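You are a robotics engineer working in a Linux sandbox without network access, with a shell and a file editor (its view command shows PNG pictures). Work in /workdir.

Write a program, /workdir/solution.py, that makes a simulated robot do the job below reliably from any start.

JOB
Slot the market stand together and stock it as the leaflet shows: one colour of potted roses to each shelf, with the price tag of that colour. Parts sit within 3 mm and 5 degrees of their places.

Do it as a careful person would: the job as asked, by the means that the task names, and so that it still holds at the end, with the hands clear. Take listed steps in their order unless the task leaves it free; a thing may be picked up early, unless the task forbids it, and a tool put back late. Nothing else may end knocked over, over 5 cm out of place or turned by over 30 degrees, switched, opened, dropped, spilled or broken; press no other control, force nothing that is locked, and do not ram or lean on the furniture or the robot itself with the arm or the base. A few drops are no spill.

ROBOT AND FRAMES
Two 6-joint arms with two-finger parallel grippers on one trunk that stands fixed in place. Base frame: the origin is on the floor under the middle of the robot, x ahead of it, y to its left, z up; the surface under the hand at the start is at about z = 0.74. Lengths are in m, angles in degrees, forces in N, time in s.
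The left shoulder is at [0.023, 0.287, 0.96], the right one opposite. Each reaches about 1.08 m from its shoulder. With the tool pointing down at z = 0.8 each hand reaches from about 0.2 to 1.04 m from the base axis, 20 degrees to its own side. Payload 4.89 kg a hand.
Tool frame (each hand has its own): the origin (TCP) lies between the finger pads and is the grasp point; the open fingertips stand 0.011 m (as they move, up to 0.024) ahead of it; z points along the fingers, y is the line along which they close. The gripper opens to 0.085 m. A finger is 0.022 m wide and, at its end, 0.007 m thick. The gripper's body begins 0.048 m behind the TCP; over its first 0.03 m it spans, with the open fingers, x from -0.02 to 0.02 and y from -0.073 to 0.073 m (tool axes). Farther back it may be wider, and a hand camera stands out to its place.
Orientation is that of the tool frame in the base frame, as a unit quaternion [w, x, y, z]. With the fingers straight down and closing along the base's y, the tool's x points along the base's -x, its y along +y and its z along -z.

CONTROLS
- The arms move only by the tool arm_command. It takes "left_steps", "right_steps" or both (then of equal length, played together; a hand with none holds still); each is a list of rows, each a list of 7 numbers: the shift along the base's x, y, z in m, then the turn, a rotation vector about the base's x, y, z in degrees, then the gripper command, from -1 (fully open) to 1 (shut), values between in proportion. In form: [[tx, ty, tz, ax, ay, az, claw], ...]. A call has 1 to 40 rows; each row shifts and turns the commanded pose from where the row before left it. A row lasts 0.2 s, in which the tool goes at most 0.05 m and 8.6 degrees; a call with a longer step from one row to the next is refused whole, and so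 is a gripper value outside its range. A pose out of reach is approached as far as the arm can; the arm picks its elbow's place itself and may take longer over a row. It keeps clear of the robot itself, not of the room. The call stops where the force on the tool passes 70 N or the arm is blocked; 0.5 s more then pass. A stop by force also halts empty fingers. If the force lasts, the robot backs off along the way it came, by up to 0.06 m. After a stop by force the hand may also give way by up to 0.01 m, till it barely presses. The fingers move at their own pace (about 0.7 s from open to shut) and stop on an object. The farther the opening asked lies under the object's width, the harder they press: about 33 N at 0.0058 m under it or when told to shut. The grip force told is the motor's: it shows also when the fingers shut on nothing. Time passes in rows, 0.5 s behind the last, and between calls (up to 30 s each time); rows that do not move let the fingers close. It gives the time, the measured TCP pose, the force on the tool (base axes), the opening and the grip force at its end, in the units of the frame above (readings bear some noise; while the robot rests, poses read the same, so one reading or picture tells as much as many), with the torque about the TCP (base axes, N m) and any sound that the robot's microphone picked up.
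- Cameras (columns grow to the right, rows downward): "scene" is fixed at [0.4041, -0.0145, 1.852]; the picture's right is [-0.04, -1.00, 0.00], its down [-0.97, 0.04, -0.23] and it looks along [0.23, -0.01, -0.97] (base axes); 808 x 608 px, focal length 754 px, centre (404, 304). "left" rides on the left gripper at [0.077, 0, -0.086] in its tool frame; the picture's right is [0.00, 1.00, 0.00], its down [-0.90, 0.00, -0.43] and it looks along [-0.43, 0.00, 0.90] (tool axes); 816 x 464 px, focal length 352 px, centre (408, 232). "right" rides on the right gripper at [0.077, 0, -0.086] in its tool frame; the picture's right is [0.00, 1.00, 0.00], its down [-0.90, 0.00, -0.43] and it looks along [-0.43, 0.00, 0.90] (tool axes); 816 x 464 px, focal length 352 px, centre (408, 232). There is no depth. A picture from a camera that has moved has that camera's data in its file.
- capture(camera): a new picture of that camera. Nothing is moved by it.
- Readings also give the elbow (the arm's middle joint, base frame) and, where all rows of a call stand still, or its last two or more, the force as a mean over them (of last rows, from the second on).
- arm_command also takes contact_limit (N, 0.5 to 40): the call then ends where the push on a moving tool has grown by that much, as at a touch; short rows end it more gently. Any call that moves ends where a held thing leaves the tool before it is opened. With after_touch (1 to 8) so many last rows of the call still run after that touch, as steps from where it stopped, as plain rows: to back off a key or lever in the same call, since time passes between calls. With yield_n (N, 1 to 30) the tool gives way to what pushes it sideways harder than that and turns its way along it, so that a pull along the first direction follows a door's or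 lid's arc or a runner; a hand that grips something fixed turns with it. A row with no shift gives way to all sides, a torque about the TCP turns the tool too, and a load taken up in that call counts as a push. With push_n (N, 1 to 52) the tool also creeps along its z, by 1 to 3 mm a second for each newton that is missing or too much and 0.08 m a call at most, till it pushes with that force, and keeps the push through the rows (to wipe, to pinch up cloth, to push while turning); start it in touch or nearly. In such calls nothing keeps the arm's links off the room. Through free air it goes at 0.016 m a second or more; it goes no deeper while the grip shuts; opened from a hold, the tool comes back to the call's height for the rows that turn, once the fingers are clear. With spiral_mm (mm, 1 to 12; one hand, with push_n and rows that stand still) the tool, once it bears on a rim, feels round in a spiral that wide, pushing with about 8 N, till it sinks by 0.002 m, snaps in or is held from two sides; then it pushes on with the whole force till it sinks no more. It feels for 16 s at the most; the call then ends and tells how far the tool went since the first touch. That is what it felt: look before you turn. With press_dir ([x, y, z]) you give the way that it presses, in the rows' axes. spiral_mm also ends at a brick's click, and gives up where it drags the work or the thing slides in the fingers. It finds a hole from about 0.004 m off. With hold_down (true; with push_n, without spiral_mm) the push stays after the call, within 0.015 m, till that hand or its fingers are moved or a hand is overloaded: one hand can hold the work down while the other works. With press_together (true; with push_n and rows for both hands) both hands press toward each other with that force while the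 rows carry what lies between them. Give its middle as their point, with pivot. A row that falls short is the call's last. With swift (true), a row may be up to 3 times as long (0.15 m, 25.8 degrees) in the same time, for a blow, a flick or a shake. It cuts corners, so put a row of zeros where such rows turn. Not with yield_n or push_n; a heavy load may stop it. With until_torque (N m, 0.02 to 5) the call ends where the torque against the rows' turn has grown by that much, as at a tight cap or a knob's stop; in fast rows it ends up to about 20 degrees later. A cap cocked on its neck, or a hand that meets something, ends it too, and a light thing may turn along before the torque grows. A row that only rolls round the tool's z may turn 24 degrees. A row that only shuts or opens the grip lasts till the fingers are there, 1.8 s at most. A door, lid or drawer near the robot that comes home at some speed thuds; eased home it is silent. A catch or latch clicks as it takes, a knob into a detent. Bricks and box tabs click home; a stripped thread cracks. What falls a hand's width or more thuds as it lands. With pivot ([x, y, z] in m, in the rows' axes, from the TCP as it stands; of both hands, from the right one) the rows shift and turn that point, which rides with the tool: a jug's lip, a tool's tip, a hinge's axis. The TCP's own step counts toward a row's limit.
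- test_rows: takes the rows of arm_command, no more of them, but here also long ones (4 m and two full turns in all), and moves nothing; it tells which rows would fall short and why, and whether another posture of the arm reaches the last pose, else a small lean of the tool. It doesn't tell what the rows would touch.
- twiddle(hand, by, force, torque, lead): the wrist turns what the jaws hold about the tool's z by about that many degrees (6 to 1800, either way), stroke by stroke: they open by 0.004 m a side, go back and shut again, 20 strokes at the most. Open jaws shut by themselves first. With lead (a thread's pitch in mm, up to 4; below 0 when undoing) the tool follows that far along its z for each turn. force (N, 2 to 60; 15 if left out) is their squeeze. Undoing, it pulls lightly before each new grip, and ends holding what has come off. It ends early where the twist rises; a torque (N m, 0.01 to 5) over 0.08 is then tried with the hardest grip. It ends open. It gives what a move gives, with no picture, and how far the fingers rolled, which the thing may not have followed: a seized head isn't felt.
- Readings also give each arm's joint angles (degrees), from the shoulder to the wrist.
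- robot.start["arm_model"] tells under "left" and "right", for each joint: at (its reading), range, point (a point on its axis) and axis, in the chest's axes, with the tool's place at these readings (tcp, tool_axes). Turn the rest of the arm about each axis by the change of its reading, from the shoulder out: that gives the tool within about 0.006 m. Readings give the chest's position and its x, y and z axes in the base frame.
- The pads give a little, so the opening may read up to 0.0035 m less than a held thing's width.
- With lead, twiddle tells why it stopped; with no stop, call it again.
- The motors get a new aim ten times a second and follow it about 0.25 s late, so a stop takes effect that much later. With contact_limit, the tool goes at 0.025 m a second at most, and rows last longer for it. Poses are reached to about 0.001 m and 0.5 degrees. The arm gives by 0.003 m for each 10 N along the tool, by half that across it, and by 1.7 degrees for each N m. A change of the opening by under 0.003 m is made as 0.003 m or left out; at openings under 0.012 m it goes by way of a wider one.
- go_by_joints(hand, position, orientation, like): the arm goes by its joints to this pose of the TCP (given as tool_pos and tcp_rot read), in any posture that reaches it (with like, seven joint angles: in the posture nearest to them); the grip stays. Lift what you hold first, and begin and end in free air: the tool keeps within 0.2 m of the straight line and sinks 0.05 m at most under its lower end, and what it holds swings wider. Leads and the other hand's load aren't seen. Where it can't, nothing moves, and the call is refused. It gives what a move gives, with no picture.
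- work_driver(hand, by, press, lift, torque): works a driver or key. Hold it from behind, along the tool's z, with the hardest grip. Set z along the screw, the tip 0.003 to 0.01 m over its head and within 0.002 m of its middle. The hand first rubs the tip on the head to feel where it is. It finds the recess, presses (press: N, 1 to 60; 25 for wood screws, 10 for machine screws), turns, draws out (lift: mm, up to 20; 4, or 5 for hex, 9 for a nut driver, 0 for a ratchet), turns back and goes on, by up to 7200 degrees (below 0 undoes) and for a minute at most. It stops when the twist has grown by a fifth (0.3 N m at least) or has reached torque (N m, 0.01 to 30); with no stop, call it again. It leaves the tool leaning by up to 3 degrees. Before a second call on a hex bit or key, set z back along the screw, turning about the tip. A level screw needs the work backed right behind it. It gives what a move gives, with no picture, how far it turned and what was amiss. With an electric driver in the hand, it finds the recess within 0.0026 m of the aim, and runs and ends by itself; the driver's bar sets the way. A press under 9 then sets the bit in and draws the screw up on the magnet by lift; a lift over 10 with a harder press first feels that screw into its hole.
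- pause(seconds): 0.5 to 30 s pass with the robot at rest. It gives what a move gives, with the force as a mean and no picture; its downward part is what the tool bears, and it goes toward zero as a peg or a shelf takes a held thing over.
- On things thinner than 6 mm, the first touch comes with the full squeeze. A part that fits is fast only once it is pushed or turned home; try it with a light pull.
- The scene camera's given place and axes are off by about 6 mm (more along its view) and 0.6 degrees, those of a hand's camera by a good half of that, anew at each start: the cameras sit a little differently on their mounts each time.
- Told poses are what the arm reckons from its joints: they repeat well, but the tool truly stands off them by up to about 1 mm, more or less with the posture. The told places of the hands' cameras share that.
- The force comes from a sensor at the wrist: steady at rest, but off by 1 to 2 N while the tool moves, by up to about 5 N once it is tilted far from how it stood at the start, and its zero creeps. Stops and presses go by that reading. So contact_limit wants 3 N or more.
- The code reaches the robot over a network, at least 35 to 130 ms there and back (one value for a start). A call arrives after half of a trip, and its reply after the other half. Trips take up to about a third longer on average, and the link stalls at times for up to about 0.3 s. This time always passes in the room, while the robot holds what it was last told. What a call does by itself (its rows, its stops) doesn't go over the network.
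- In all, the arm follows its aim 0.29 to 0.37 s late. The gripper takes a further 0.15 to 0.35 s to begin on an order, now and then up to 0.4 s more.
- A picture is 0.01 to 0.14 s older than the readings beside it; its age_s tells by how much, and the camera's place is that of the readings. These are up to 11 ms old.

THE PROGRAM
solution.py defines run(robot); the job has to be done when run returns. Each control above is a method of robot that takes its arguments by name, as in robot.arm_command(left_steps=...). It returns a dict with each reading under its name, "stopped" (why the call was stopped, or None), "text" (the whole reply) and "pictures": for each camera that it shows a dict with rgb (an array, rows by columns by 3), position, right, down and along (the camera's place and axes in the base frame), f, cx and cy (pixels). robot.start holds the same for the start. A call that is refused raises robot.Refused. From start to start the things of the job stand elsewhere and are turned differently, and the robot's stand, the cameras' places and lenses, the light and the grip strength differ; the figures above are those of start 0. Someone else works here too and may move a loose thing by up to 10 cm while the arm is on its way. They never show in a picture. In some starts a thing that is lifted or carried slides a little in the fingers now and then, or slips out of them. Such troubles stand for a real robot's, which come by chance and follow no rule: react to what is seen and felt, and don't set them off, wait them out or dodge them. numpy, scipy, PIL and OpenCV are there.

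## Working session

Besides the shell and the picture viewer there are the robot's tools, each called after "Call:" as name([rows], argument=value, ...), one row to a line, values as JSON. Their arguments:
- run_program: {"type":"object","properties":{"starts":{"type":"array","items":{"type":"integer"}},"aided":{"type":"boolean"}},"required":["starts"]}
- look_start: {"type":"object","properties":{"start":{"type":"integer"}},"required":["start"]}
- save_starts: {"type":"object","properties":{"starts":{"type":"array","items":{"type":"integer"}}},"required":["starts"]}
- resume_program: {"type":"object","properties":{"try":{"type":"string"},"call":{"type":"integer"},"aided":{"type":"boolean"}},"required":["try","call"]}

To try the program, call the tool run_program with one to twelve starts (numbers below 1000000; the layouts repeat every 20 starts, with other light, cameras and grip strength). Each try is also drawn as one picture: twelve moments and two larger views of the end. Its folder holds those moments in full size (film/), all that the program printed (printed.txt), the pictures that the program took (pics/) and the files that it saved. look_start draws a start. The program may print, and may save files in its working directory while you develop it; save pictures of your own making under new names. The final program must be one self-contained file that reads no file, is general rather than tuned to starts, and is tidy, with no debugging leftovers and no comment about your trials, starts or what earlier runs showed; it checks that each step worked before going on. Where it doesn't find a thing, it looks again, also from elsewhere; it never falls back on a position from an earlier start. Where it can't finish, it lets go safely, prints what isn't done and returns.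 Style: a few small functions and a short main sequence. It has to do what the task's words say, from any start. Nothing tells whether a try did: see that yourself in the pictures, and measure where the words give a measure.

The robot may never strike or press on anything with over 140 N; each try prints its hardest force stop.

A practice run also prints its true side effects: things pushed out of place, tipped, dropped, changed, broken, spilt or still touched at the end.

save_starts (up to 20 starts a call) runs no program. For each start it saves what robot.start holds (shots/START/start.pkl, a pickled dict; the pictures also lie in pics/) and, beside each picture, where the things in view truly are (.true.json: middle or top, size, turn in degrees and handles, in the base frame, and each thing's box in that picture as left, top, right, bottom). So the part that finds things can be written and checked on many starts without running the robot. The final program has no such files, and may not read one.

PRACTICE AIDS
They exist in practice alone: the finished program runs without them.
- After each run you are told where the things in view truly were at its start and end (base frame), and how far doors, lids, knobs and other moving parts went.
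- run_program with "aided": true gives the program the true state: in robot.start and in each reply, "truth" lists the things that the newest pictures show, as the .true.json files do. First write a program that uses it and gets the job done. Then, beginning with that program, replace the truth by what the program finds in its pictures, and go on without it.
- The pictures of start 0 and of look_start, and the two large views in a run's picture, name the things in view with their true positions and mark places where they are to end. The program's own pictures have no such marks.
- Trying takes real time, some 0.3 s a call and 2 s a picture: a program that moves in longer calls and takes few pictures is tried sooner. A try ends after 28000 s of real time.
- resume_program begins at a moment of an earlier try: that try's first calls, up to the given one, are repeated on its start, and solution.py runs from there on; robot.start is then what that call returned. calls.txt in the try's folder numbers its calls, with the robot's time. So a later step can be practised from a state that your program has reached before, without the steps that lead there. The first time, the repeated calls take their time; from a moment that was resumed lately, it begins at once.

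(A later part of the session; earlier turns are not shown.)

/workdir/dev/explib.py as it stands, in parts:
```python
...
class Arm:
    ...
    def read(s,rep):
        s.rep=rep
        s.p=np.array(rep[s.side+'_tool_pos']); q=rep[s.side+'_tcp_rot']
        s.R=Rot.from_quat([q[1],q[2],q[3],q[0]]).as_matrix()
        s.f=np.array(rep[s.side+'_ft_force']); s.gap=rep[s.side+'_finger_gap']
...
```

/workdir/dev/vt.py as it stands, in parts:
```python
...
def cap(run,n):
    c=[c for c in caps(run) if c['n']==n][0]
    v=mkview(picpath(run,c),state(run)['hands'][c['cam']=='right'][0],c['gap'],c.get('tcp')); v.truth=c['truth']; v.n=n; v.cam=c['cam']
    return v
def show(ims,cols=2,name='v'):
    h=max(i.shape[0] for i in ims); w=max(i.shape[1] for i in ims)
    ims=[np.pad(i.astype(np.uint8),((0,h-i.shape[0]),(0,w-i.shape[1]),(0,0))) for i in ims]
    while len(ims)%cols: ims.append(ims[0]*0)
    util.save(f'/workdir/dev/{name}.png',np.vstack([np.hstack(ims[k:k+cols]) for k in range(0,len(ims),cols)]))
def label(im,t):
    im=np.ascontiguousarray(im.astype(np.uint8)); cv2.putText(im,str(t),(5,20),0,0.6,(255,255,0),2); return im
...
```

```bash
cd /workdir; cat src/20_vision.py dev/trace.py dev/vt.py
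```

```text
# ---------------------------------------------------------------- the gripper's shape

CAMERA_MOUNT = at(77, 0, -86) @ turn('y', -25.53) @ turn('z', 90)
BODY_BOXES = np.array([[(-20, 20), (-73, 73), (-80, -48)], [(-42, 42), (-42, 42), (-190, -75)],
                       [(-56, 97), (-24, 24), (-120, -78)], [(-46, 46), (-46, 46), (-290, -190)]]) * MM


def finger_reach(gap):
    """How far the fingertips stand ahead of the grasp point at this opening."""
    return np.sqrt(57.15 ** 2 - (gap / MM / 2 - 4.9) ** 2) * MM - 0.0328


def finger_boxes(gap):
    """Boxes round both fingers at this opening, in the tool's frame: (box, axis, low or high)."""
    tip, half = finger_reach(gap) / MM, gap / MM / 2
    one = np.array([[(-11, 11), (half, half + 7), (tip - 6, tip)],
                    [(-11, 11), (half, half + 13), (tip - 39, tip - 6)],
                    [(-15, 15), (half, half + 30), (tip - 59, tip - 39)],
                    [(-20, 20), (0.6 * half, min(half + 45, 73)), (-62, tip - 59)]])
    other = one.copy()
    other[:, 1] = -one[:, 1, ::-1]
    return np.vstack([one, other]) * MM


def gripper_boxes(gap):
    return np.vstack([finger_boxes(gap), BODY_BOXES])


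def lowest(boxes, T, way=(0, 0, 1)):
    """For each box at this pose of the tool, the least coordinate that it has along a direction."""
    return way @ T[:3, 3] + (boxes * (way @ T[:3, :3])[:, None]).min(2).sum(1)


# ---------------------------------------------------------------- pictures

TINTS = {'red': lambda r, g, b: r - np.maximum(g, b),
         'yellow': lambda r, g, b: np.minimum(r, g) - b,
         'purple': lambda r, g, b: b - g}


class View:
    """A picture with its camera. `lens` is that camera's mounting error, shared by all its pictures.

    For a hand's camera, the tool's place and opening are given: the tool's reading then fixes the camera's place.
    """

    def __init__(self, picture, lens=np.zeros(6), tcp=None, gap=None):
        self.rgb = np.asarray(picture['rgb'], np.float32)
        self.told = shift(*picture['position'])
        axes = np.column_stack([picture['right'], picture['down'], picture['along']])
        self.told[:3, :3] = Rotation.from_matrix(axes).as_matrix()
        self.f, self.centre = picture['f'], np.array([picture['cx'], picture['cy']]) - 0.5
        self.lens, self.tones = lens, {}
        self.free = np.zeros(self.rgb.shape[:2], np.uint8)
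        self.free[2:-6, 2:-2] = 1
        if tcp is not None:
            self.tool = self.told @ inv(CAMERA_MOUNT)
            self.tool[:3, 3] = tcp
            self.told = self.tool @ CAMERA_MOUNT
            for block in finger_boxes(gap) + (-0.7 * MM, 0.7 * MM):
                pixels = self.project(apply(self.tool, list(itertools.product(*block))))
                cv2.fillConvexPoly(self.free, cv2.convexHull(pixels.round().astype(np.int32)), 0)

    @property
    def pose(self):
        return self.told @ nudge(self.lens)

    @property
    def eye(self):
        return self.pose[:3, 3]

    def tone(self, colour):
        """An image in which things of this colour are bright; about 0 to 1."""
        if colour not in self.tones:
            rgb = cv2.GaussianBlur(self.rgb, (0, 0), 0.8)
            if colour in TINTS:
                image = TINTS[colour](*rgb.transpose(2, 0, 1)) / (rgb.max(2) + 8)
            elif colour == 'white':
                rgb *= (0.84, 0.91, 1)  # the pots' white is a warm one, and the trays' grey a cool one
                image = (rgb.min(2) / 255) ** 2.2 * (rgb.min(2) / (rgb.max(2) + 1)) ** 2
            else:
                image = cv2.GaussianBlur(((self.rgb[..., 1:] / 255) ** 2.2).mean(2), (0, 0), 0.7)
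            self.tones[colour] = image
        return self.tones[colour]

    def project(self, points, pose=None):
        local = apply(inv(self.pose if pose is None else pose), points)
        return self.centre + self.f * local[..., :2] / np.maximum(local[..., 2:], 1e-3)

    def rays(self, pixels):
        flat = (np.asarray(pixels, float) - self.centre) / self.f
        return unit(np.concatenate([flat, np.ones_like(flat[..., :1])], -1) @ self.pose[:3, :3].T)

    def steepness(self, points):
        return unit(self.eye - points)[..., 2]

    def sample(self, colour, pixels):
        """The tone at these pixels; nan outside the picture and on the fingers."""
        grid = np.clip(pixels, -9, 9999).astype(np.float32).reshape(len(pixels), -1, 2)
        values = cv2.remap(self.tone(colour), grid, None, cv2.INTER_LINEAR)
        values[cv2.remap(self.free, grid, None, cv2.INTER_NEAREST) == 0] = np.nan
        return values.reshape(pixels.shape[:-1])


def contrast(inside, outside, colour):
    return inside - outside if colour in TINTS else (inside - outside) / (inside + outside + 0.03)


def best_views(views, points, count=4):
    """The views that show most of these points from near and from above."""
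    def merit(view):
        shown = ~np.isnan(view.sample('wood', view.project(points)))
        return np.mean(shown * view.steepness(points) / distance(view.eye, points))
    return sorted(views, key=merit)[-count:]


# ---------------------------------------------------------------- fitting a shape's edges to pictures

def visible_edges(view, shape, T, colour, others):
    """The shape's edge points in sight, their normals in the picture and the sign of the contrast due there."""
    eye = apply(inv(T), view.eye)
    facing = np.einsum('nfk,nk->nf', shape.normals, unit(eye - shape.points)) > 0.02
    keep = facing.any(1) & ~(facing.all(1) & (shape.light[:, 0] == shape.light[:, 1]))
    keep[keep] = ~hidden([(shape, T), *others], view.eye, apply(T, shape.points[keep]))
    index = np.flatnonzero(keep)
    face = np.where(facing[index, 0], 0, 1)
    points = shape.points[index]
    pixels = view.project(apply(T, points))
    along = unit(view.project(apply(T, points + MM * shape.tangents[index])) - pixels)
    inward = view.project(apply(T, points + MM * shape.inwards[index, face])) - pixels
    across = along[:, ::-1] * (1, -1)
    across *= np.where((across * inward).sum(1) < 0, -1, 1)[:, None]
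    sign = np.where(shape.light[index, face], 1, -1)
    if colour not in TINTS:
        shaded = shape.normals[index, face] @ T[2, :3] < 0.7
        sign[shaded & (sign > 0) & ~facing[index].all(1)] = 0
    return points, pixels, across, sign


def match_edges(view, shape, T, colour, others, reach):
    """For each edge point in sight, the best edge within `reach` pixels across it, and that edge's strength."""
    points, pixels, across, sign = visible_edges(view, shape, T, colour, others)
    if not len(points):
        return points, pixels, across, np.zeros(0)
    steps = np.arange(-reach - 1, reach + 1.25, 0.5)
    lines = pixels[:, None, None] + steps[:, None, None] * across[:, None, None] \
        + np.array([-1.0, 0, 1])[:, None] * (across[:, ::-1] * (1, -1))[:, None, None]
    profile = view.sample(colour, lines).mean(2)
    seen = ~np.isnan(profile).any(1)
    points, pixels, across, sign, profile = (a[seen] for a in (points, pixels, across, sign, profile))
    slope = profile[:, 2:] - profile[:, :-2]
    if colour not in TINTS:
        slope /= 2 * profile.mean(1, keepdims=True) + 0.03
    strength = np.where(sign[:, None] == 0, np.abs(slope), sign[:, None] * slope)
    steps = steps[1:-1]
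    peak = (strength[:, 1:-1] >= strength[:, :-2]) & (strength[:, 1:-1] > strength[:, 2:])
    best = 1 + (peak * strength[:, 1:-1] * np.exp(-0.7 * (steps[1:-1] / reach) ** 2)).argmax(1)
    rows = np.arange(len(best))
    before, top, after = (strength[rows, best + k] for k in (-1, 0, 1))
    offset = steps[best] + 0.25 * np.clip((after - before) / np.maximum(2 * top - before - after, 1e-6), -1, 1)
    return points, pixels + offset[:, None] * across, across, np.where(peak[rows, best - 1], top, 0)


def solve(residuals, x, spread, weight, tolerance, rounds=3):
    """Robust least squares from x on; `spread` tells how far each unknown is expected to lie from zero."""
    x, free = x.copy(), np.flatnonzero(spread)
    for _ in range(rounds):
        r = residuals(x)
        J = np.column_stack([(residuals(x + 1e-4 * spread * np.eye(len(x))[k]) - r) / 1e-4 for k in free])
        w = weight / (1 + (r / tolerance) ** 2) ** 2
        step = np.linalg.solve(J.T @ (J * w[:, None]) + np.eye(len(free)), -J.T @ (w * r) - x[free] / spread[free])
        x[free] += step * spread[free]
    return x


def fit(views, shape, guess, spread, colour='wood', others=(), reaches=(8, 5, 3, 2, 2), frame=None, lens_spread=(0,) * 6):
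    """Refine a shape's pose on its edges. Returns the share of its edges in sight that were found, and the pose.

    `spread` gives the guess's doubt along and about the base's axes, or those of `frame` (mm, degrees).
    With `lens_spread` the camera's mounting error is refined as well.
    """
    frame = shift(*middle(shape, guess)) if frame is None else frame
    local = inv(frame) @ guess
    spread = np.r_[spread, lens_spread] * np.tile([MM, MM, MM, 1, 1, 1], 2)
    x = np.r_[np.zeros(6), views[0].lens]
    for reach in reaches:
        found = [match_edges(view, shape, frame @ nudge(x[:6]) @ local, colour, others, reach) for view in views]
        strength = np.concatenate([f[3] for f in found])
        if len(strength) < 15:
            return 0.0, guess

        def residuals(x):
            T = frame @ nudge(x[:6]) @ local
            poses = [view.told @ nudge(x[6:]) if spread[6:].any() else view.pose for view in views]
            return np.concatenate([((view.project(apply(T, points), pose) - pixels) * across).sum(1)
                                   for view, pose, (points, pixels, across, _) in zip(views, poses, found)])

        x = solve(residuals, x, spread, np.clip(strength / 0.15, 0, 1) ** 2, 0.6 * reach)
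        views[0].lens[:] = x[6:]
    return float(np.mean((np.abs(residuals(x)) < 1.0) & (strength > 0.03))), frame @ nudge(x[:6]) @ local


def surest(fits):
    return max(fits, key=lambda pair: pair[0], default=(0.0, None))


# ---------------------------------------------------------------- searching the table

def contrast_maps(views, colour, xs, ys, z):
    """Over a level grid, the mean contrast across an edge for each of 16 ways that it may face."""
    grid = np.stack([*np.meshgrid(xs, ys, indexing='ij'), np.full((len(xs), len(ys)), z)], -1)
    total, count = np.zeros((2, 8) + grid.shape[:2], np.float32)
    for view in views:
        image = view.sample(colour, view.project(grid))
        image[view.steepness(grid) < 0.6] = np.nan
        for k in range(8):
            dx, dy = np.cos(k * np.pi / 8), np.sin(k * np.pi / 8)
            inside, outside = (cv2.warpAffine(image, np.array([[1, 0, -s * dy], [0, 1, -s * dx]]), image.shape[::-1])
                               for s in (1, -1))
            step = np.clip(contrast(inside, outside, colour) / 0.3, -1, 1)
            total[k] += np.nan_to_num(step)
            count[k] += ~np.isnan(step)
    mean = total / np.maximum(count, min(len(views), 2))
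    return np.vstack([mean, -mean])


def upper_edges(shape, rest):
    """A hundred points on the edges of the faces that look up, and the way toward the lighter side at each."""
    index, face = np.nonzero(shape.normals @ rest[2, :3] > 0.85)
    some = np.linspace(0, len(index) - 1, 100).astype(int)
    index, face = index[some], face[some]
    lighter = shape.inwards[index, face] @ rest[:3, :3].T * np.where(shape.light[index, face], 1, -1)[:, None]
    return apply(rest, shape.points[index]), np.degrees(np.arctan2(lighter[:, 1], lighter[:, 0]))


def search(views, shape, rests, area, colour='wood', count=8, cell=3 * MM):
    """Likely poses, the best first, of a shape that rests in one of these ways, shifted over the area and turned."""
    edges = [upper_edges(shape, rest) for rest in rests]
    radius = max(np.linalg.norm(points[:, :2], axis=1).max() for points, _ in edges)
    pad = int(radius / cell) + 2
    xs, ys = (np.arange(low - pad * cell, high + pad * cell, cell) for low, high in area)
    n, m = len(xs) - 2 * pad, len(ys) - 2 * pad
    maps, peaks = {}, []
    for rest, (points, lighter) in zip(rests, edges):
        levels = np.round(points[:, 2] / cell).astype(int)
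        maps.update({k: contrast_maps(views, colour, xs, ys, k * cell) for k in set(levels) - set(maps)})
        best, best_yaw = np.zeros((2, n, m), np.float32)
        for yaw in np.arange(0, 360, np.degrees(1.3 * cell / radius)):
            cells = pad + np.round(apply(turn('z', yaw), points)[:, :2] / cell).astype(int)
            score = np.zeros((n, m), np.float32)
            for (i, j), k, way in zip(cells, levels, np.round((lighter + yaw) / 22.5).astype(int) % 16):
                score += maps[k][way, i:i + n, j:j + m]
            best_yaw[score > best] = yaw
            best = np.maximum(best, score)
        for _ in range(count):
            i, j = np.unravel_index(best.argmax(), best.shape)
            peaks.append((best[i, j], shift(xs[pad + i], ys[pad + j]) @ turn('z', best_yaw[i, j]) @ rest))
            for u, v in [(0, 0), *np.round(apply(turn('z', best_yaw[i, j]), points)[:, :2] / cell)]:
                cv2.circle(best, (int(j + v), int(i + u)), 5, 0, -1)
    return [T for _, T in sorted(peaks, key=lambda peak: -peak[0])[:count]]


def patches(view, colour, least=40):
    """The patches of this colour that are wholly in sight: the ray to each, and its two half axes in radians."""
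    mask = cv2.morphologyEx(((view.tone(colour) > 0.48) * view.free).astype(np.uint8), cv2.MORPH_CLOSE, np.ones((3, 3)))
    _, labels, stats, _ = cv2.connectedComponentsWithStats(mask)
    rim = cv2.erode(view.free, np.ones((3, 3))) == 0
    found = []
    for k in set(np.flatnonzero(stats[:, cv2.CC_STAT_AREA] > least)) - set(labels[rim]):
        rays = view.rays(np.argwhere(labels == k)[:, ::-1])
        weights = (rays @ view.pose[:3, 2]) ** 3
        variances = np.linalg.eigvalsh(np.cov(rays.T, aweights=weights))
        found.append((unit(weights @ rays), 2 * np.sqrt(np.abs(variances[:0:-1]))))
    return found


def meeting_point(eyes, rays):
    across = np.eye(3) - np.einsum('ni,nj->nij', rays, rays)
    return np.linalg.solve(across.sum(0), np.einsum('nij,nj->i', across, eyes))


def spots(views, colour, least, most):
    """Points over the table where several views see a patch whose half axes lie between these sizes (mm)."""
    sights = [(view.eye, *patch) for view in views for patch in patches(view, colour)]
    if len(sights) < 2:
        return []
    eyes, rays, sizes = map(np.array, zip(*sights))

    def witnesses(point):
        size = sizes * distance(point, eyes)[:, None] / MM
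        miss = np.linalg.norm(np.cross(point - eyes, rays), axis=1)
        return set(np.flatnonzero((miss < 3.5 * MM) & (size > least).all(1) & (size < most).all(1)))

    pairs = [list(pair) for pair in itertools.combinations(range(len(rays)), 2)]
    points = [meeting_point(eyes[pair], rays[pair]) for pair in pairs if rays[pair[0]] @ rays[pair[1]] < 0.99]
    groups = [witnesses(point) for point in points if TABLE - 0.005 < point[2] < TABLE + 0.2]
    found = []
    while groups and len(best := max(groups, key=len)) > 1:
        found.append(meeting_point(eyes[list(best)], rays[list(best)]))
        groups = [group for group in groups if not group & best]
    return found


def table_end(view, side):
    """How far out to this side the view shows the table's wood."""
    xs, ys = np.arange(0.56, 0.9, 0.02), np.arange(-0.2, 1.0, 0.005)
    grid = np.stack(np.broadcast_arrays(xs, side * ys[:, None], TABLE), -1)
    tone = view.sample('yellow', view.project(grid))
    seen = (~np.isnan(tone)).sum(1) > 2
    profile = np.nanmedian(tone[seen], axis=1)
    return ys[seen][profile > 0.7 * np.percentile(profile, 85)].max()

# ======== dev tracing
import time, os, pickle, traceback
np.set_printoptions(precision=2,suppress=True,linewidth=170)
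_S={'n':0,'t':0,'room':None,'seat':None,'rep':{}}
_RESUME=None
_DROP={}
def P(*a):
    with open('log.txt','a') as f: print('[%d %.0f]'%(_S['n'],_S['t']),*a,file=f)
_K=np.array([1e3,1e3,1e3,1,1,1])
def mm6(T): return as_six(T)*_K
def heading(T): return np.degrees(np.arctan2(T[1, 0], T[0, 0]))
def xyzh(T): return np.r_[T[:3,3]*1e3,heading(T)]
class _Robot:
    def __init__(s,r): s.r=r; s.start=r.start; s.Refused=r.Refused
    def __getattr__(s,name):
        def call(**k):
            rep=getattr(s.r,name)(**k); _S['n']+=1; _S['t']=rep.get('clock',_S['t'])
            if name!='capture': _S['rep']=rep; _S['truth']=rep.get('truth')
            else:
                c=k['camera']; _S[c]=_S.get(c,0)+1; P('  capture',c)
                h=getattr(_S['room'],c,None)
                _S.setdefault('caps',[]).append(dict(n=_S['n'],cam=c,k=_S[c],gap=h and h.gap,tcp=h and h.pose[:3,3],truth=rep.get('truth')))
                pickle.dump(_S['caps'],open('caps.pkl','wb'))
            return rep
        return call
def _wrap(name,before=None,after=None,owner=None):
    f=getattr(owner,name) if owner else globals()[name]
    def g(*a,**k):
        if before: before(*a,**k)
        t=time.time()
        try: r=f(*a,**k)
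        except Trouble as e:
            _S['seat']=None
            if not getattr(e,'told',0): P('TROUBLE in',name,e,None if e.spot is None else (e.spot*1e3).round())
            e.told=1; raise
        _S['dt']=time.time()-t
        if after: after(r,*a,**k)
        return r
    setattr(owner,name,g) if owner else globals().update({name:g})
def _sent(r,h,steps,**o):
    rep=_S['rep']
    if not steps: return
    extra=[l for l in rep['text'].split('\n') if not l.startswith(('left','right','chest','clock','stopped','stops so')) and l.strip()]
    if o or r or extra or len(steps)==1 or _S['seat'] is not None:
        P('   ',h.name[0],len(steps),'CL%d'%o['contact_limit'] if o else '',(h.pose[:3,3]*1e3).round(1) if _S['seat'] is None else 'e %s'%(step_to(_S['seat'],h.pose)*_K).round(1),'F',np.array(rep[h.name+'_ft_force']),'gap %.1f'%(h.gap*1e3),'TOUCH' if r and 'changed by as much' in r else (r or '')[:110],*extra)
_wrap('send',after=_sent,owner=Hand)
def _snap(room,*a):
    st=dict(stand=room.stand,built=[i for i,(k,T) in enumerate(FRAME+STOCK) if room.filled(T)],loose={k.name:v for k,v in room.loose.items()},
            vacant=(room.vacant[ROSE],room.vacant[TAG]),snags=room.snags,
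            hands=[(h.lens.copy(),h.claw,h.bound,h.aim,h.chain.__dict__) for h in room.hands])
    pickle.dump(st,open('state_%d.pkl'%_S['n'],'wb'))
def _tilt(T): return np.degrees(np.arccos(np.clip(T[2,2],-1,1)))
def _loose(room,kinds=KINDS): return {k.name:[xyzh(T).round().astype(int).tolist()+(['TILT %.0f'%_tilt(T)] if T[2,2]<0.995 else []) for T in room.loose[k]] for k in kinds if room.loose[k]}
def _lacks(room): return 'LACKS',[k.name for k in KINDS if room.lacks(k)]
_wrap('__init__',lambda room,r:_S.update(room=room),owner=Room)
_wrap('set_in',lambda room,kind,place:(_snap(room),P('=====',kind.name,(place[:3,3]*1e3).round())))
_wrap('plan',after=lambda r,room,kind,*a:P('  plan %.1f'%r.cost,*(() if r.hand is None else (r.hand.name,'at',xyzh(r.pose).round(),'grasp',mm6(r.grasp.pose@DOWN).round(),'tool',mm6(r.pose@r.twin@r.grasp.pose@DOWN).round()))))
for _n in ('fetch','put','check','pick','line_up'): _wrap(_n)
_wrap('lay_down',lambda room,h,g:P('LAYDOWN',xyzh(g).round(),'tilt %.0f'%_tilt(g)))
_wrap('recover',lambda room,k,p,spot:spot is None or P('RECOVER',(spot*1e3).round()))
_wrap('review',lambda room:(_snap(room),P('===== review')))
_wrap('insert',lambda h,seat:(_S.update(seat=seat,n0=_S['n'])),lambda r,h,seat:(_S.update(seat=None),P('  inserted',h.load.name,'calls',_S['n']-_S['n0'],(step_to(seat,h.pose)*_K).round(1),'early %.1f'%(early(h.grasp,h.held)*1e3))))
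_wrap('calibrate',after=lambda r,room,h:P('calib',h.name,len(r),xyzh(room.stand),h.lens*_K,'bound %.3f'%h.bound),owner=Room)
_wrap('take_stock',after=lambda r,room,v:P('stock',len(v),'%.0fs'%_S['dt'],_loose(room),*_lacks(room)),owner=Room)
_wrap('rescan',after=lambda r,room,v,spot,kinds:P('rescan',len(v),(spot*1e3).round(),'%.0fs'%_S['dt'],_loose(room,dict.fromkeys([*ROSES.values(),*kinds])),*_lacks(room)),owner=Room)
_wrap('stray',after=lambda r,room,v,c,vis:r is None or P('stray',c,(r*1e3).round()),owner=Room)
_wrap('sight_stand',lambda room,*a:_S.update(stand=room.stand),lambda r,room,v,*a:P('  stand',len(v),'q%.2f'%_S['q'],mm6(inv(_S['stand'])@room.stand)[[0,1,5]]),owner=Room)
_wrap('fit',after=lambda r,*a,**k:_S.update(q=r[0]))
_d=lambda a,b:None if b is None else mm6(inv(a)@b).round(1)
for _c in (Board,Rose):
    _wrap('over_seat',after=lambda r,k,v,seat,o:P('  over_seat',k.name,_d(seat,r),*(() if r is None else ('miss %.1f'%(1e3*distance(apply(r,k.marks),apply(seat,k.marks)).max()),))),owner=_c)
_wrap('confirm',after=lambda r,k,v,g,o:P('  confirm',k.name,'q%.2f'%_S['q'],_d(g,r)),owner=Board)
_wrap('confirm',after=lambda r,k,v,g,o:P('  confirm',k.name,None if r is None else ((r-g)[:2,3]*1e3).round(1)),owner=Rose)
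_wrap('in_hand',after=lambda r,k,v,held:P('  in_hand',k.name,None if r is None else (step_to(held,r)*_K).round(1)),owner=Board)
_line_up=line_up
def line_up(room,hand,place):
    i=[k for k,(_,T) in enumerate(FRAME+STOCK) if T is place][0]
    if _DROP.get(i):
        share,height=_DROP[i].pop(0)
        to=lookout(hand.load,room.stand@place@inv(hand.held)); T=stepped(hand.aim,step_to(hand.aim,to)*share)
        room.travel(hand,at_height(T,max(T[2,3],hand.aim[2,3]+height))); P('FORCED DROP'); hand.grip(WIDE)
    return _line_up(room,hand,place)
_explore=Room.explore
def _restore(room):
    if not _RESUME: return _explore(room)
    st=pickle.load(open(_RESUME,'rb')); kinds={k.name:k for k in KINDS}
    room.stand=st['stand']; room.built=[(FRAME+STOCK)[i] for i in st['built']]; room.loose={kinds[n]:v for n,v in st['loose'].items()}
    room.vacant={ROSE:st['vacant'][0],TAG:st['vacant'][1]}; room.snags=st['snags']; room.headroom=LOW
    for h,(lens,claw,bound,aim,ch) in zip(room.hands,st['hands']):
        h.lens[:]=lens; h.claw=claw; h.bound=bound; h.aim=aim; h.chain.__dict__.update(ch)
Room.explore=_restore
_run=run
def run(robot):
    if 'arm_model' not in robot.start: robot.start['arm_model']=pickle.load(open('/workdir/shots/0/start.pkl','rb'))['arm_model']
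    try: _run(_Robot(robot)); P('END')
    except Exception:
        P(traceback.format_exc()); print('EXC',traceback.format_exc()[-300:])
import sys,glob,json,os,pickle,time
sys.path.insert(0,'/workdir/dev')
import util
for f in sorted(glob.glob('/workdir/src/*.py')): exec(compile(open(f).read(),f,'exec'))
np.set_printoptions(precision=2,suppress=True,linewidth=170)
def mkview(path,lens,gap=0.085,tcp=None):
    c=util.load(path)
    if 'scene' in path: return View(c)
    told=shift(*c['position']); told[:3,:3]=Rotation.from_matrix(np.column_stack([c['right'],c['down'],c['along']])).as_matrix()
    return View(c,lens,(told@inv(CAMERA_MOUNT))[:3,3] if tcp is None else tcp,gap)
def truth(s):
    th={}
    for c in ['scene','left','right']:
        for t in json.load(open(f'/workdir/shots/{s%20}/pics/000_{c}.true.json'))['things']: th[(t['name'],tuple(t['centre']))]=t
    return list(th.values())
def mm6(T): return as_six(T)*[1e3,1e3,1e3,1,1,1]
def xyzh(T): return np.r_[T[:3,3]*1e3,heading(T)]
def draw(view,items,scale=2,others=(),mask=True):
    im=view.rgb.clip(0,255).astype(np.uint8).copy()
    if mask: im[view.free==0]=im[view.free==0]//2+np.array([0,50,0],np.uint8)
    im=cv2.resize(im,None,fx=scale,fy=scale,interpolation=cv2.INTER_CUBIC)
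    for part,T in items:
        pts,pix,ac,sg=visible_edges(view,part,T,'wood',[o for o in list(items)+list(others) if o[1] is not T and hasattr(o[0],'hides')])
        for p,s in zip(pix,sg):
            q=((p+0.5)*scale-0.5).round().astype(int)
            if np.abs(q).max()<1e5: cv2.circle(im,tuple(map(int,q)),1,{1:(0,255,0),-1:(255,0,255),0:(0,255,255)}[int(s)],-1)
    return im
def pics(run,cam): return sorted(p for p in glob.glob(f'/workdir/runs/{run}/pics/*_{cam}.png'))
def orth(v,T,xr,yr,res,ax=(0,1),w=0):
    xs=np.arange(xr[0],xr[1],res); ys=np.arange(yr[1],yr[0],-res)
    P=np.full((len(ys),len(xs),3),float(w)); P[...,ax[0]]=xs[None]; P[...,ax[1]]=ys[:,None]
    uv=v.project(apply(T,P)).astype(np.float32)
    return cv2.remap(v.rgb,uv,None,cv2.INTER_CUBIC).clip(0,255).astype(np.uint8)
def blobs(im,xr,yr,res,thr,lo=20,hi=1000):
    g=im.astype(float).mean(2); m=(g<thr).astype(np.uint8)
    n,lab,st,cen=cv2.connectedComponentsWithStats(m)
    return [np.round([(xr[0]+cen[i,0]*res)*1e3,(yr[1]-cen[i,1]*res)*1e3,st[i,2]*res*1e3,st[i,3]*res*1e3],1) for i in range(1,n) if lo*1e-6<st[i,4]*res*res<hi*1e-6]
LS=(3.5,3.5,7,.4,.4,.4)
def edge_offsets(acc,views,part,T,others=(),reach=2):
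    """per outline segment: how far (mm) the seen edge lies outside the model's"""
    for v in views:
        pts,pix,ac,st=match_edges(v,part,T,'wood',others,reach)
        if not len(pts): continue
        uv=(pts@part.basis.T)
        e=part.ends-part.starts; d=uv[:,None,:2]-part.starts
        s=np.clip((d*e).sum(2)/(e*e).sum(1),0,1); seg=np.linalg.norm(d-s[...,None]*e,axis=2).argmin(1)
        n=np.c_[unit(e)[:,1],-unit(e)[:,0],np.zeros(len(e))][seg]@part.basis
        p0=v.project(apply(T,pts)); g=((v.project(apply(T,pts+MM*n))-p0)*ac).sum(1); r=((pix-p0)*ac).sum(1)
        onface=np.abs(uv[:,2,None]-part.depths).min(1)<1e-6
        for k,a,b,c,o in zip(seg,r,g,st,onface):
            if c>0.05 and abs(b)>0.5 and o: acc.setdefault(k,[]).append(a/b)
def report(acc,part,minlen=2.5):
    for k in sorted(acc):
        a,b=part.starts[k]*1e3,part.ends[k]*1e3
        if np.linalg.norm(a-b)>minlen and len(acc[k])>3: print(f'({a[0]:.1f},{a[1]:.1f})-({b[0]:.1f},{b[1]:.1f}) {np.median(acc[k]):+.2f} n{len(acc[k])}',end=' | ')
    print()
def caps(run): return pickle.load(open(f'/workdir/runs/{run}/caps.pkl','rb'))
def picpath(run,c):
    ps=sorted(glob.glob(f"/workdir/runs/{run}/pics/*_{c['cam']}.png"),key=lambda p:int(os.path.basename(p).split('_')[0]))
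    n=sum(d['cam']==c['cam'] for d in caps(run))
    return ps[len(ps)-n+c['k']-1]
def state(run,n=10**9):
    ps=sorted((int(p.split('_')[-1][:-4]),p) for p in glob.glob(f'/workdir/runs/{run}/state_*.pkl'))
    return pickle.load(open(([p for k,p in ps if k<=n] or [ps[0][1]])[-1],'rb'))
def cap(run,n):
    c=[c for c in caps(run) if c['n']==n][0]
    v=mkview(picpath(run,c),state(run)['hands'][c['cam']=='right'][0],c['gap'],c.get('tcp')); v.truth=c['truth']; v.n=n; v.cam=c['cam']
    return v
def show(ims,cols=2,name='v'):
    h=max(i.shape[0] for i in ims); w=max(i.shape[1] for i in ims)
    ims=[np.pad(i.astype(np.uint8),((0,h-i.shape[0]),(0,w-i.shape[1]),(0,0))) for i in ims]
    while len(ims)%cols: ims.append(ims[0]*0)
    util.save(f'/workdir/dev/{name}.png',np.vstack([np.hstack(ims[k:k+cols]) for k in range(0,len(ims),cols)]))
def label(im,t):
    im=np.ascontiguousarray(im.astype(np.uint8)); cv2.putText(im,str(t),(5,20),0,0.6,(255,255,0),2); return im
def heading(T): return np.degrees(np.arctan2(T[1, 0], T[0, 0]))

class FakeRobot:
    class Refused(Exception): pass
    def __init__(s,n): s.start=pickle.load(open(f'/workdir/shots/{n%20}/start.pkl','rb'))
```

```bash
cd /workdir; cat dev/lg.sh; echo; W=200 dev/lg.sh 016_start21 | awk '/===== purple tag/{f=1} f{print; n++} n>45{exit}'; echo ------; W=200 dev/lg.sh 016_start28 | awk '/===== red tag/{f=1} f{print; n++} n>40{exit}'
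```

```text
#!/bin/bash
cut -c1-${W:-210} /workdir/runs/$1/log.txt | sed "s/stopped in row [0-9]* ([a-z]* hand)://; s/  */ /g; s/\[ /[/g; s/ \]/]/g; s/-0\. /0 /g; s/\. / /g; s/\.\]/]/g"

[162 346] ===== purple tag [78 38 104]
[162 346] plan 5.0 right at [859 -180 758 -86] grasp [0 -10 40 24 -24 88] tool [848 -181 798 1 -30 4]
[164 350] capture right
[164 350] confirm purple tag q0.88 [0.1 1.8 0 0 0 -0.1]
[165 354] r 15 CL5 [850.7 -180.9 798.1] F [-1.8 0.9 -2] gap 42.3 
[166 355] r 1 [850.6 -180.9 798.1] F [-2.2 0.8 -1.4] gap 36.0 
[168 360] capture right
[168 360] in_hand purple tag [-0.1 0.1 -0.1 0 -0.1 -0.1]
[168 360] stand 1 q0.74 [0.13 -0.24 0]
[169 363] r 9 CL5 e [-0.6 -0.8 14.1 0.2 -0.1 0.1] F [-1.2 0.6 0.8] gap 36.0 
[170 365] r 5 CL4 e [-0.5 -0.6 10.4 0.2 -0.1 0.1] F [-1.1 0.4 1.9] gap 36.0 TOUCH
[171 367] r 6 e [0.3 0.2 10 0.4 -0.1 0] F [-1.3 0.9 4.8] gap 36.0 
[172 369] r 6 e [1.5 0.7 9.7 0.4 -0.1 0] F [-1 1.2 4.4] gap 36.0 
[173 370] r 6 e [0.7 1.2 9.4 0.4 0 0.2] F [-0.6 1.5 3.3] gap 36.0 
[174 372] r 6 e [-0.5 1.5 8.9 0.4 0 0.2] F [-1.2 1 3.5] gap 36.0 
[175 374] r 6 e [-0.7 0.2 8.7 0.2 0 0.2] F [-0.6 1.3 3.3] gap 36.0 
[176 375] r 2 CL4 e [-0.7 0.8 8 0.4 -0.1 0.1] F [-0.9 2.1 4.9] gap 36.0 
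[177 377] r 4 e [-0.7 0.7 6.9 0.2 0 0.1] F [-1.1 1.8 3.5] gap 36.0 
[178 379] r 6 e [0.3 0.7 6.3 0.2 0 0.1] F [-0.5 1.2 3.5] gap 36.0 
[179 380] r 2 CL4 e [0.1 0.2 5.6 0.3 0 0] F [-0.7 1.1 2.1] gap 36.0 
[179 380] inserted purple tag calls 11 [0.1 0.2 5.6 0.3 0 0] early 5.8
[180 381] r 1 [819.8 100.2 907.4] F [-0.6 0.3 0.6] gap 41.1 
[183 384] capture right
[183 384] stand 1 q0.74 [0.18 0.12 -0.03]
[183 384] over_seat purple tag [0.1 0.5 -3 0.1 -0.1 -0.1] miss 3.1
[183 384] TROUBLE in check it does not sit in its place [818 110 876]
[183 384] RECOVER [818 110 876]
[185 390] r 1 [707 109.8 1011.7] F [-1 -0.8 -0.6] gap 85.2 
[186 390] capture right
[188 392] capture right
[190 395] capture right
[192 397] capture right
[192 397] stand 4 q0.75 [0.02 -0.21 -0.06]
[192 397] over_seat purple tag None
[192 397] rescan 4 [818 110 876] 3s {'red rose': [[763, -188, 758, 0], [710, -197, 758, 0], [631, -375, 758, 0]], 'yellow rose': [[715, -248, 758, 0], [774, -305, 758, 0], [900, -396, 758, 0]]} LAC
[194 405] capture scene
[196 407] capture right
[198 409] capture right
[200 411] capture right
[200 411] stock 3 0s {'red rose': [[763, -188, 758, 0], [710, -197, 758, 0], [631, -375, 758, 0]], 'red tag': [[868, -304, 758, 95]], 'yellow rose': [[715, -248, 758, 0], [774, -305, 758, 0], [900, -3
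[200 411] stray purple [848 193 778]
[203 419] l 1 [798.6 192.9 997.9] F [-0.7 0.8 -0.1] gap 85.2 
[204 419] capture left
[206 421] capture left
[208 424] capture left
[210 430] capture left
------
[210 421] ===== red tag [78 -12 68]
[210 421] plan 3.0 right at [780 -289 758 -90] grasp [0 0 39 0 0 90] tool [780 -289 797 0 0 0]
[212 424] capture right
[212 424] confirm red tag q0.87 [0.6 -0.7 0 0 0 -0.4]
[213 428] r 15 CL5 [779.6 -289.1 798.6] F [0.3 -0.1 0.8] gap 42.3 
[214 430] r 1 [779.6 -289.1 798.7] F [0.1 0.2 0.8] gap 36.0 
[216 434] capture right
[216 434] in_hand red tag [-2.2 -0.2 3.2 0.1 -6.4 0.1]
[216 434] stand 1 q0.73 [-0.01 0.28 0.01]
[217 436] r 8 CL5 e [0.1 -0.2 15.3 0 0.1 -0.1] F [0.9 -0.5 0.9] gap 36.0 
[218 438] r 7 CL4 e [0.2 0.1 6.2 0 0.1 -0.1] F [-0.3 0.5 2] gap 36.0 TOUCH
[218 438] inserted red tag calls 2 [0.2 0.1 6.2 0 0.1 -0.1] early 0.4
[219 440] r 1 [783.9 52.7 876.1] F [0.2 0.4 1] gap 41.3 
[222 442] capture right
[222 442] stand 1 q0.69 [0.1 -0.24 -0]
[222 442] over_seat red tag None
[222 442] TROUBLE in check it does not sit in its place [784 50 840]
[222 442] RECOVER [784 50 840]
[224 448] r 1 [752.9 49.2 960.2] F [1.1 0.3 0.1] gap 85.1 
[225 448] capture right
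[227 450] capture right
[229 453] capture right
[231 457] capture right
[231 457] stand 4 q0.68 [0.13 0.06 0]
[231 457] over_seat red tag None
[231 457] rescan 4 [784 50 840] 4s {'yellow rose': [[801, -362, 758, 0], [543, -147, 758, 0], [631, -222, 758, 0]], 'red tag': [[789, 104, 758, -169]]} LACKS []
[231 457] plan inf
[231 457] plan inf
[231 457] plan inf
[231 457] TROUBLE in fetch it is out of reach None
[231 457] plan inf
[231 457] plan inf
[231 457] plan inf
[231 457] TROUBLE in fetch it is out of reach None
[231 457] plan inf
[231 457] plan inf
[231 457] plan inf
[231 457] TROUBLE in fetch it is out of reach None
[231 457] plan inf
[231 457] plan inf
[231 457] plan inf
```

```bash
cd /workdir; cat dev/sh.py; cat > dev/t16.py <<'E'
exec(open('/workdir/dev/vt.py').read())
run=sys.argv[1]
ims=[]
for n in map(int,sys.argv[2:]):
    v=cap(run,n)
    ims.append(label(cv2.resize(v.rgb[60:400,180:640].clip(0,255).astype(np.uint8),None,fx=1.8,fy=1.8,interpolation=cv2.INTER_CUBIC),n))
show(ims)
E
python3 dev/t16.py 016_start21 164 168 183 186
```

```text
"""sh.py RUN n1 n2 ...: sheet of pictures -> dev/v.png"""
exec(open('/workdir/dev/vt.py').read())
show([label(cap(sys.argv[1],int(n)).rgb,n) for n in sys.argv[2:]],2)
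```

View /workdir/dev/v.png

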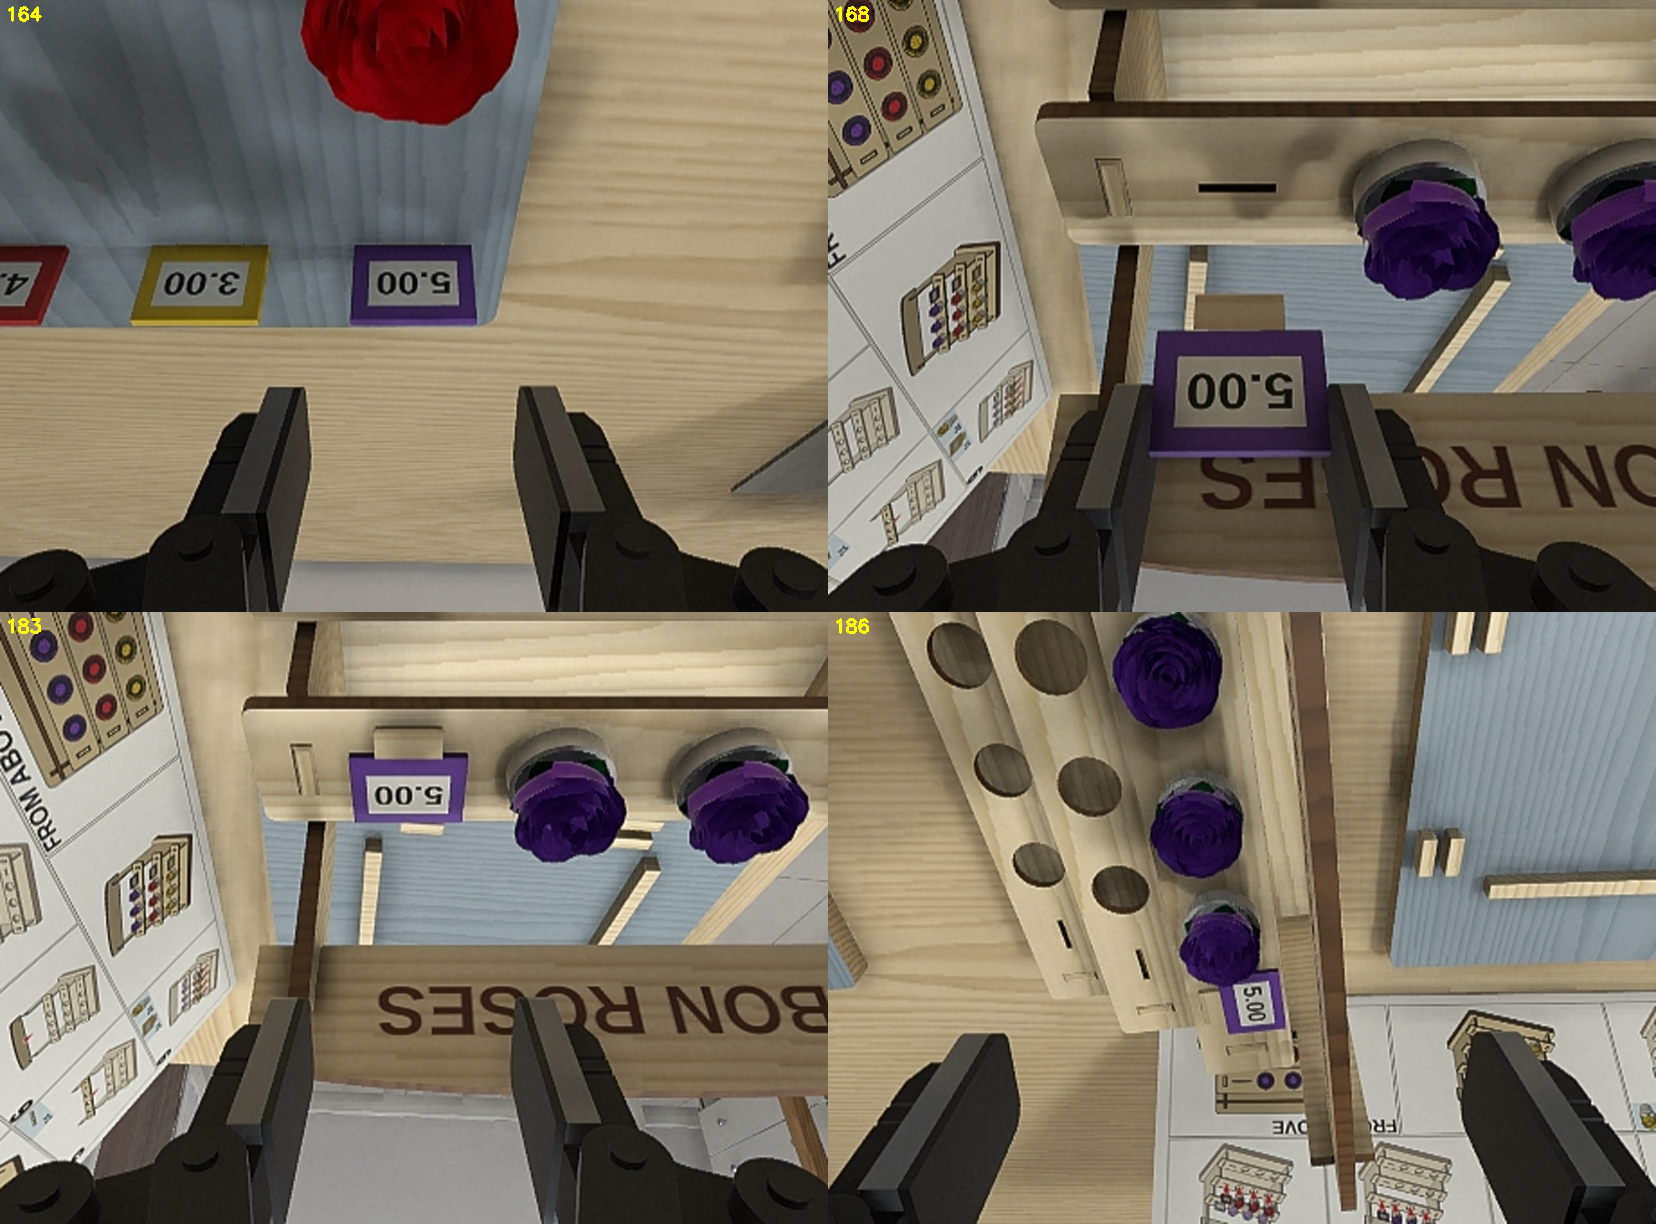

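```bash
cd /workdir; python3 dev/t16.py 016_start28 212 216 222 225
```

```text
(no output)
```

View /workdir/dev/v.png

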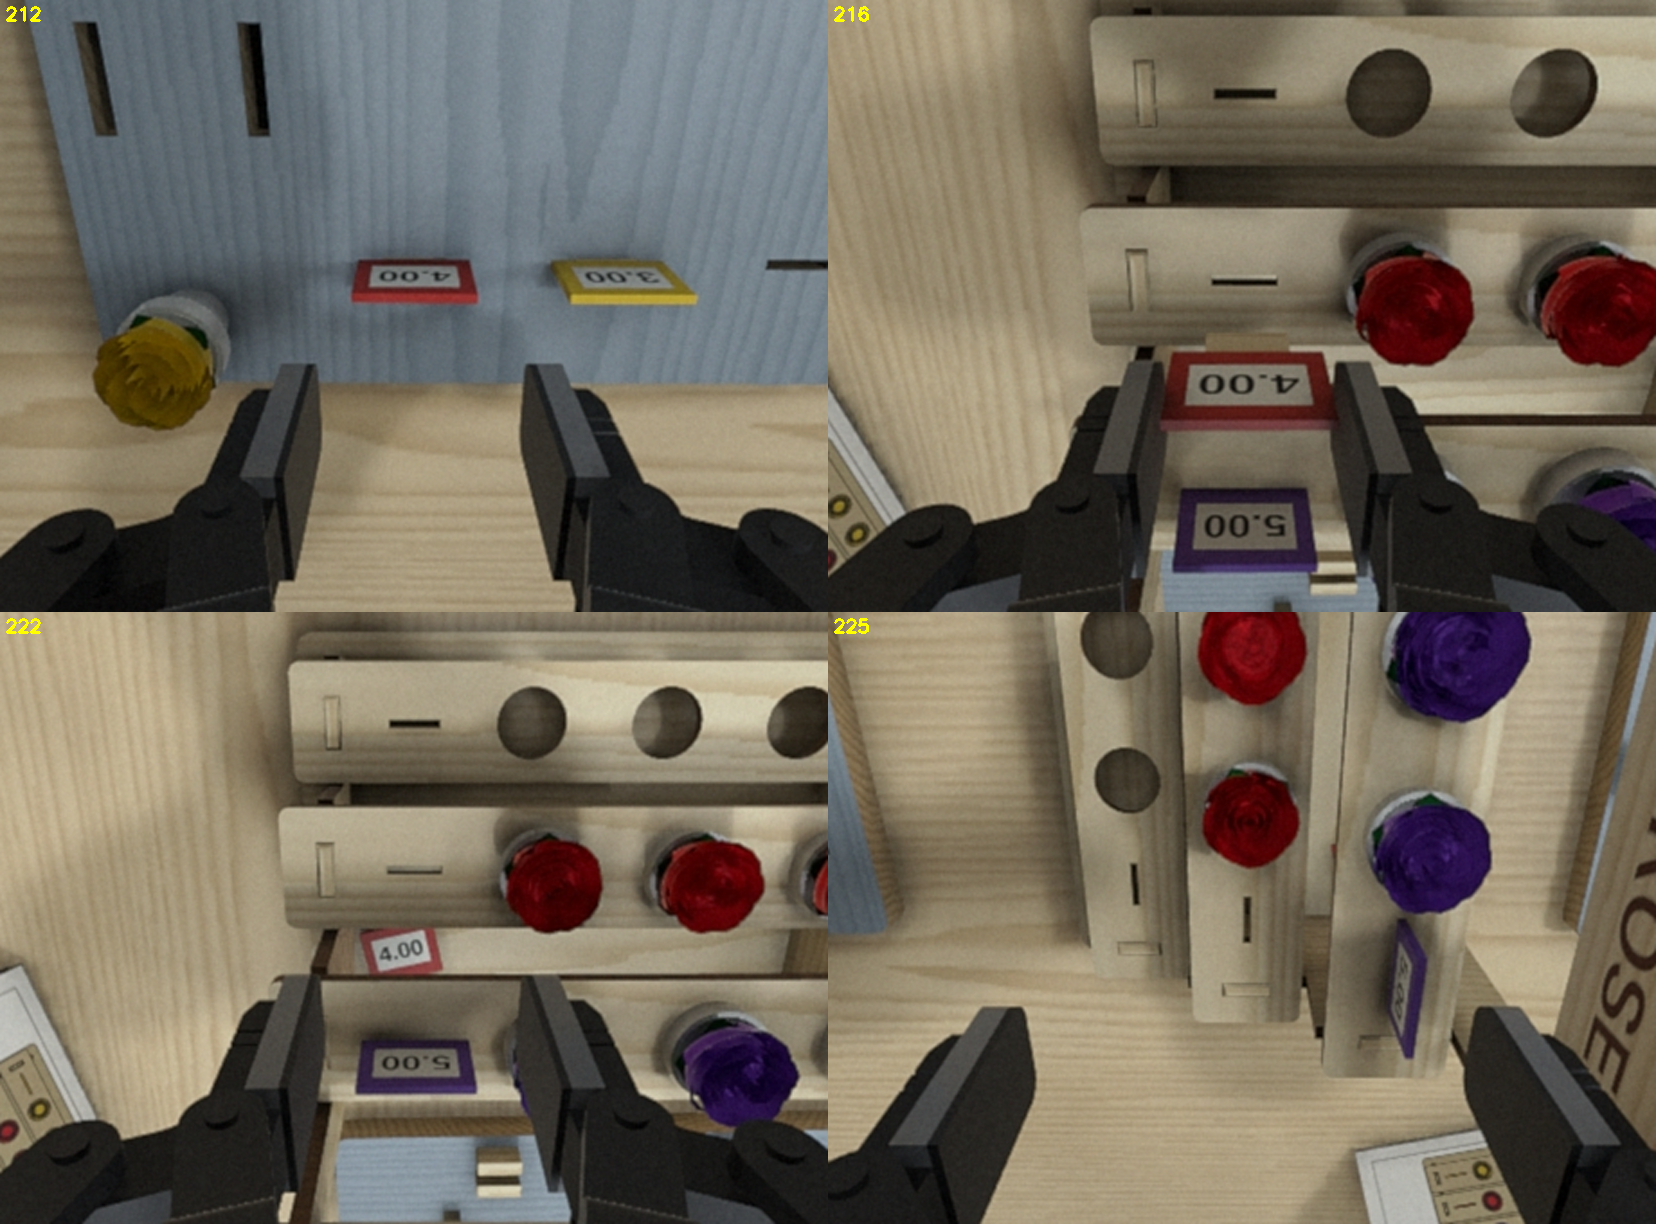

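```bash
cd /workdir; for r in runs/016_start* runs/015*; do r=$(basename $r); W=200 dev/lg.sh $r | awk -v r=$r '/^\[[0-9 ]*\] =====/{f=($4=="tag")} f&&/in_hand|inserted|over_seat|plan/{ sub(/^\[[0-9 ]*\] /,""); if($1=="plan"){ s=$0; sub(/.*grasp/,"",s); sub(/tool.*/,"",s); printf "\n%s g%s",substr(r,10),s} else {gsub(/ tag|purple|yellow|red|in_hand|inserted|over_seat/,""); printf "|%s",$0}}'; done
```

```text
(no output)
```

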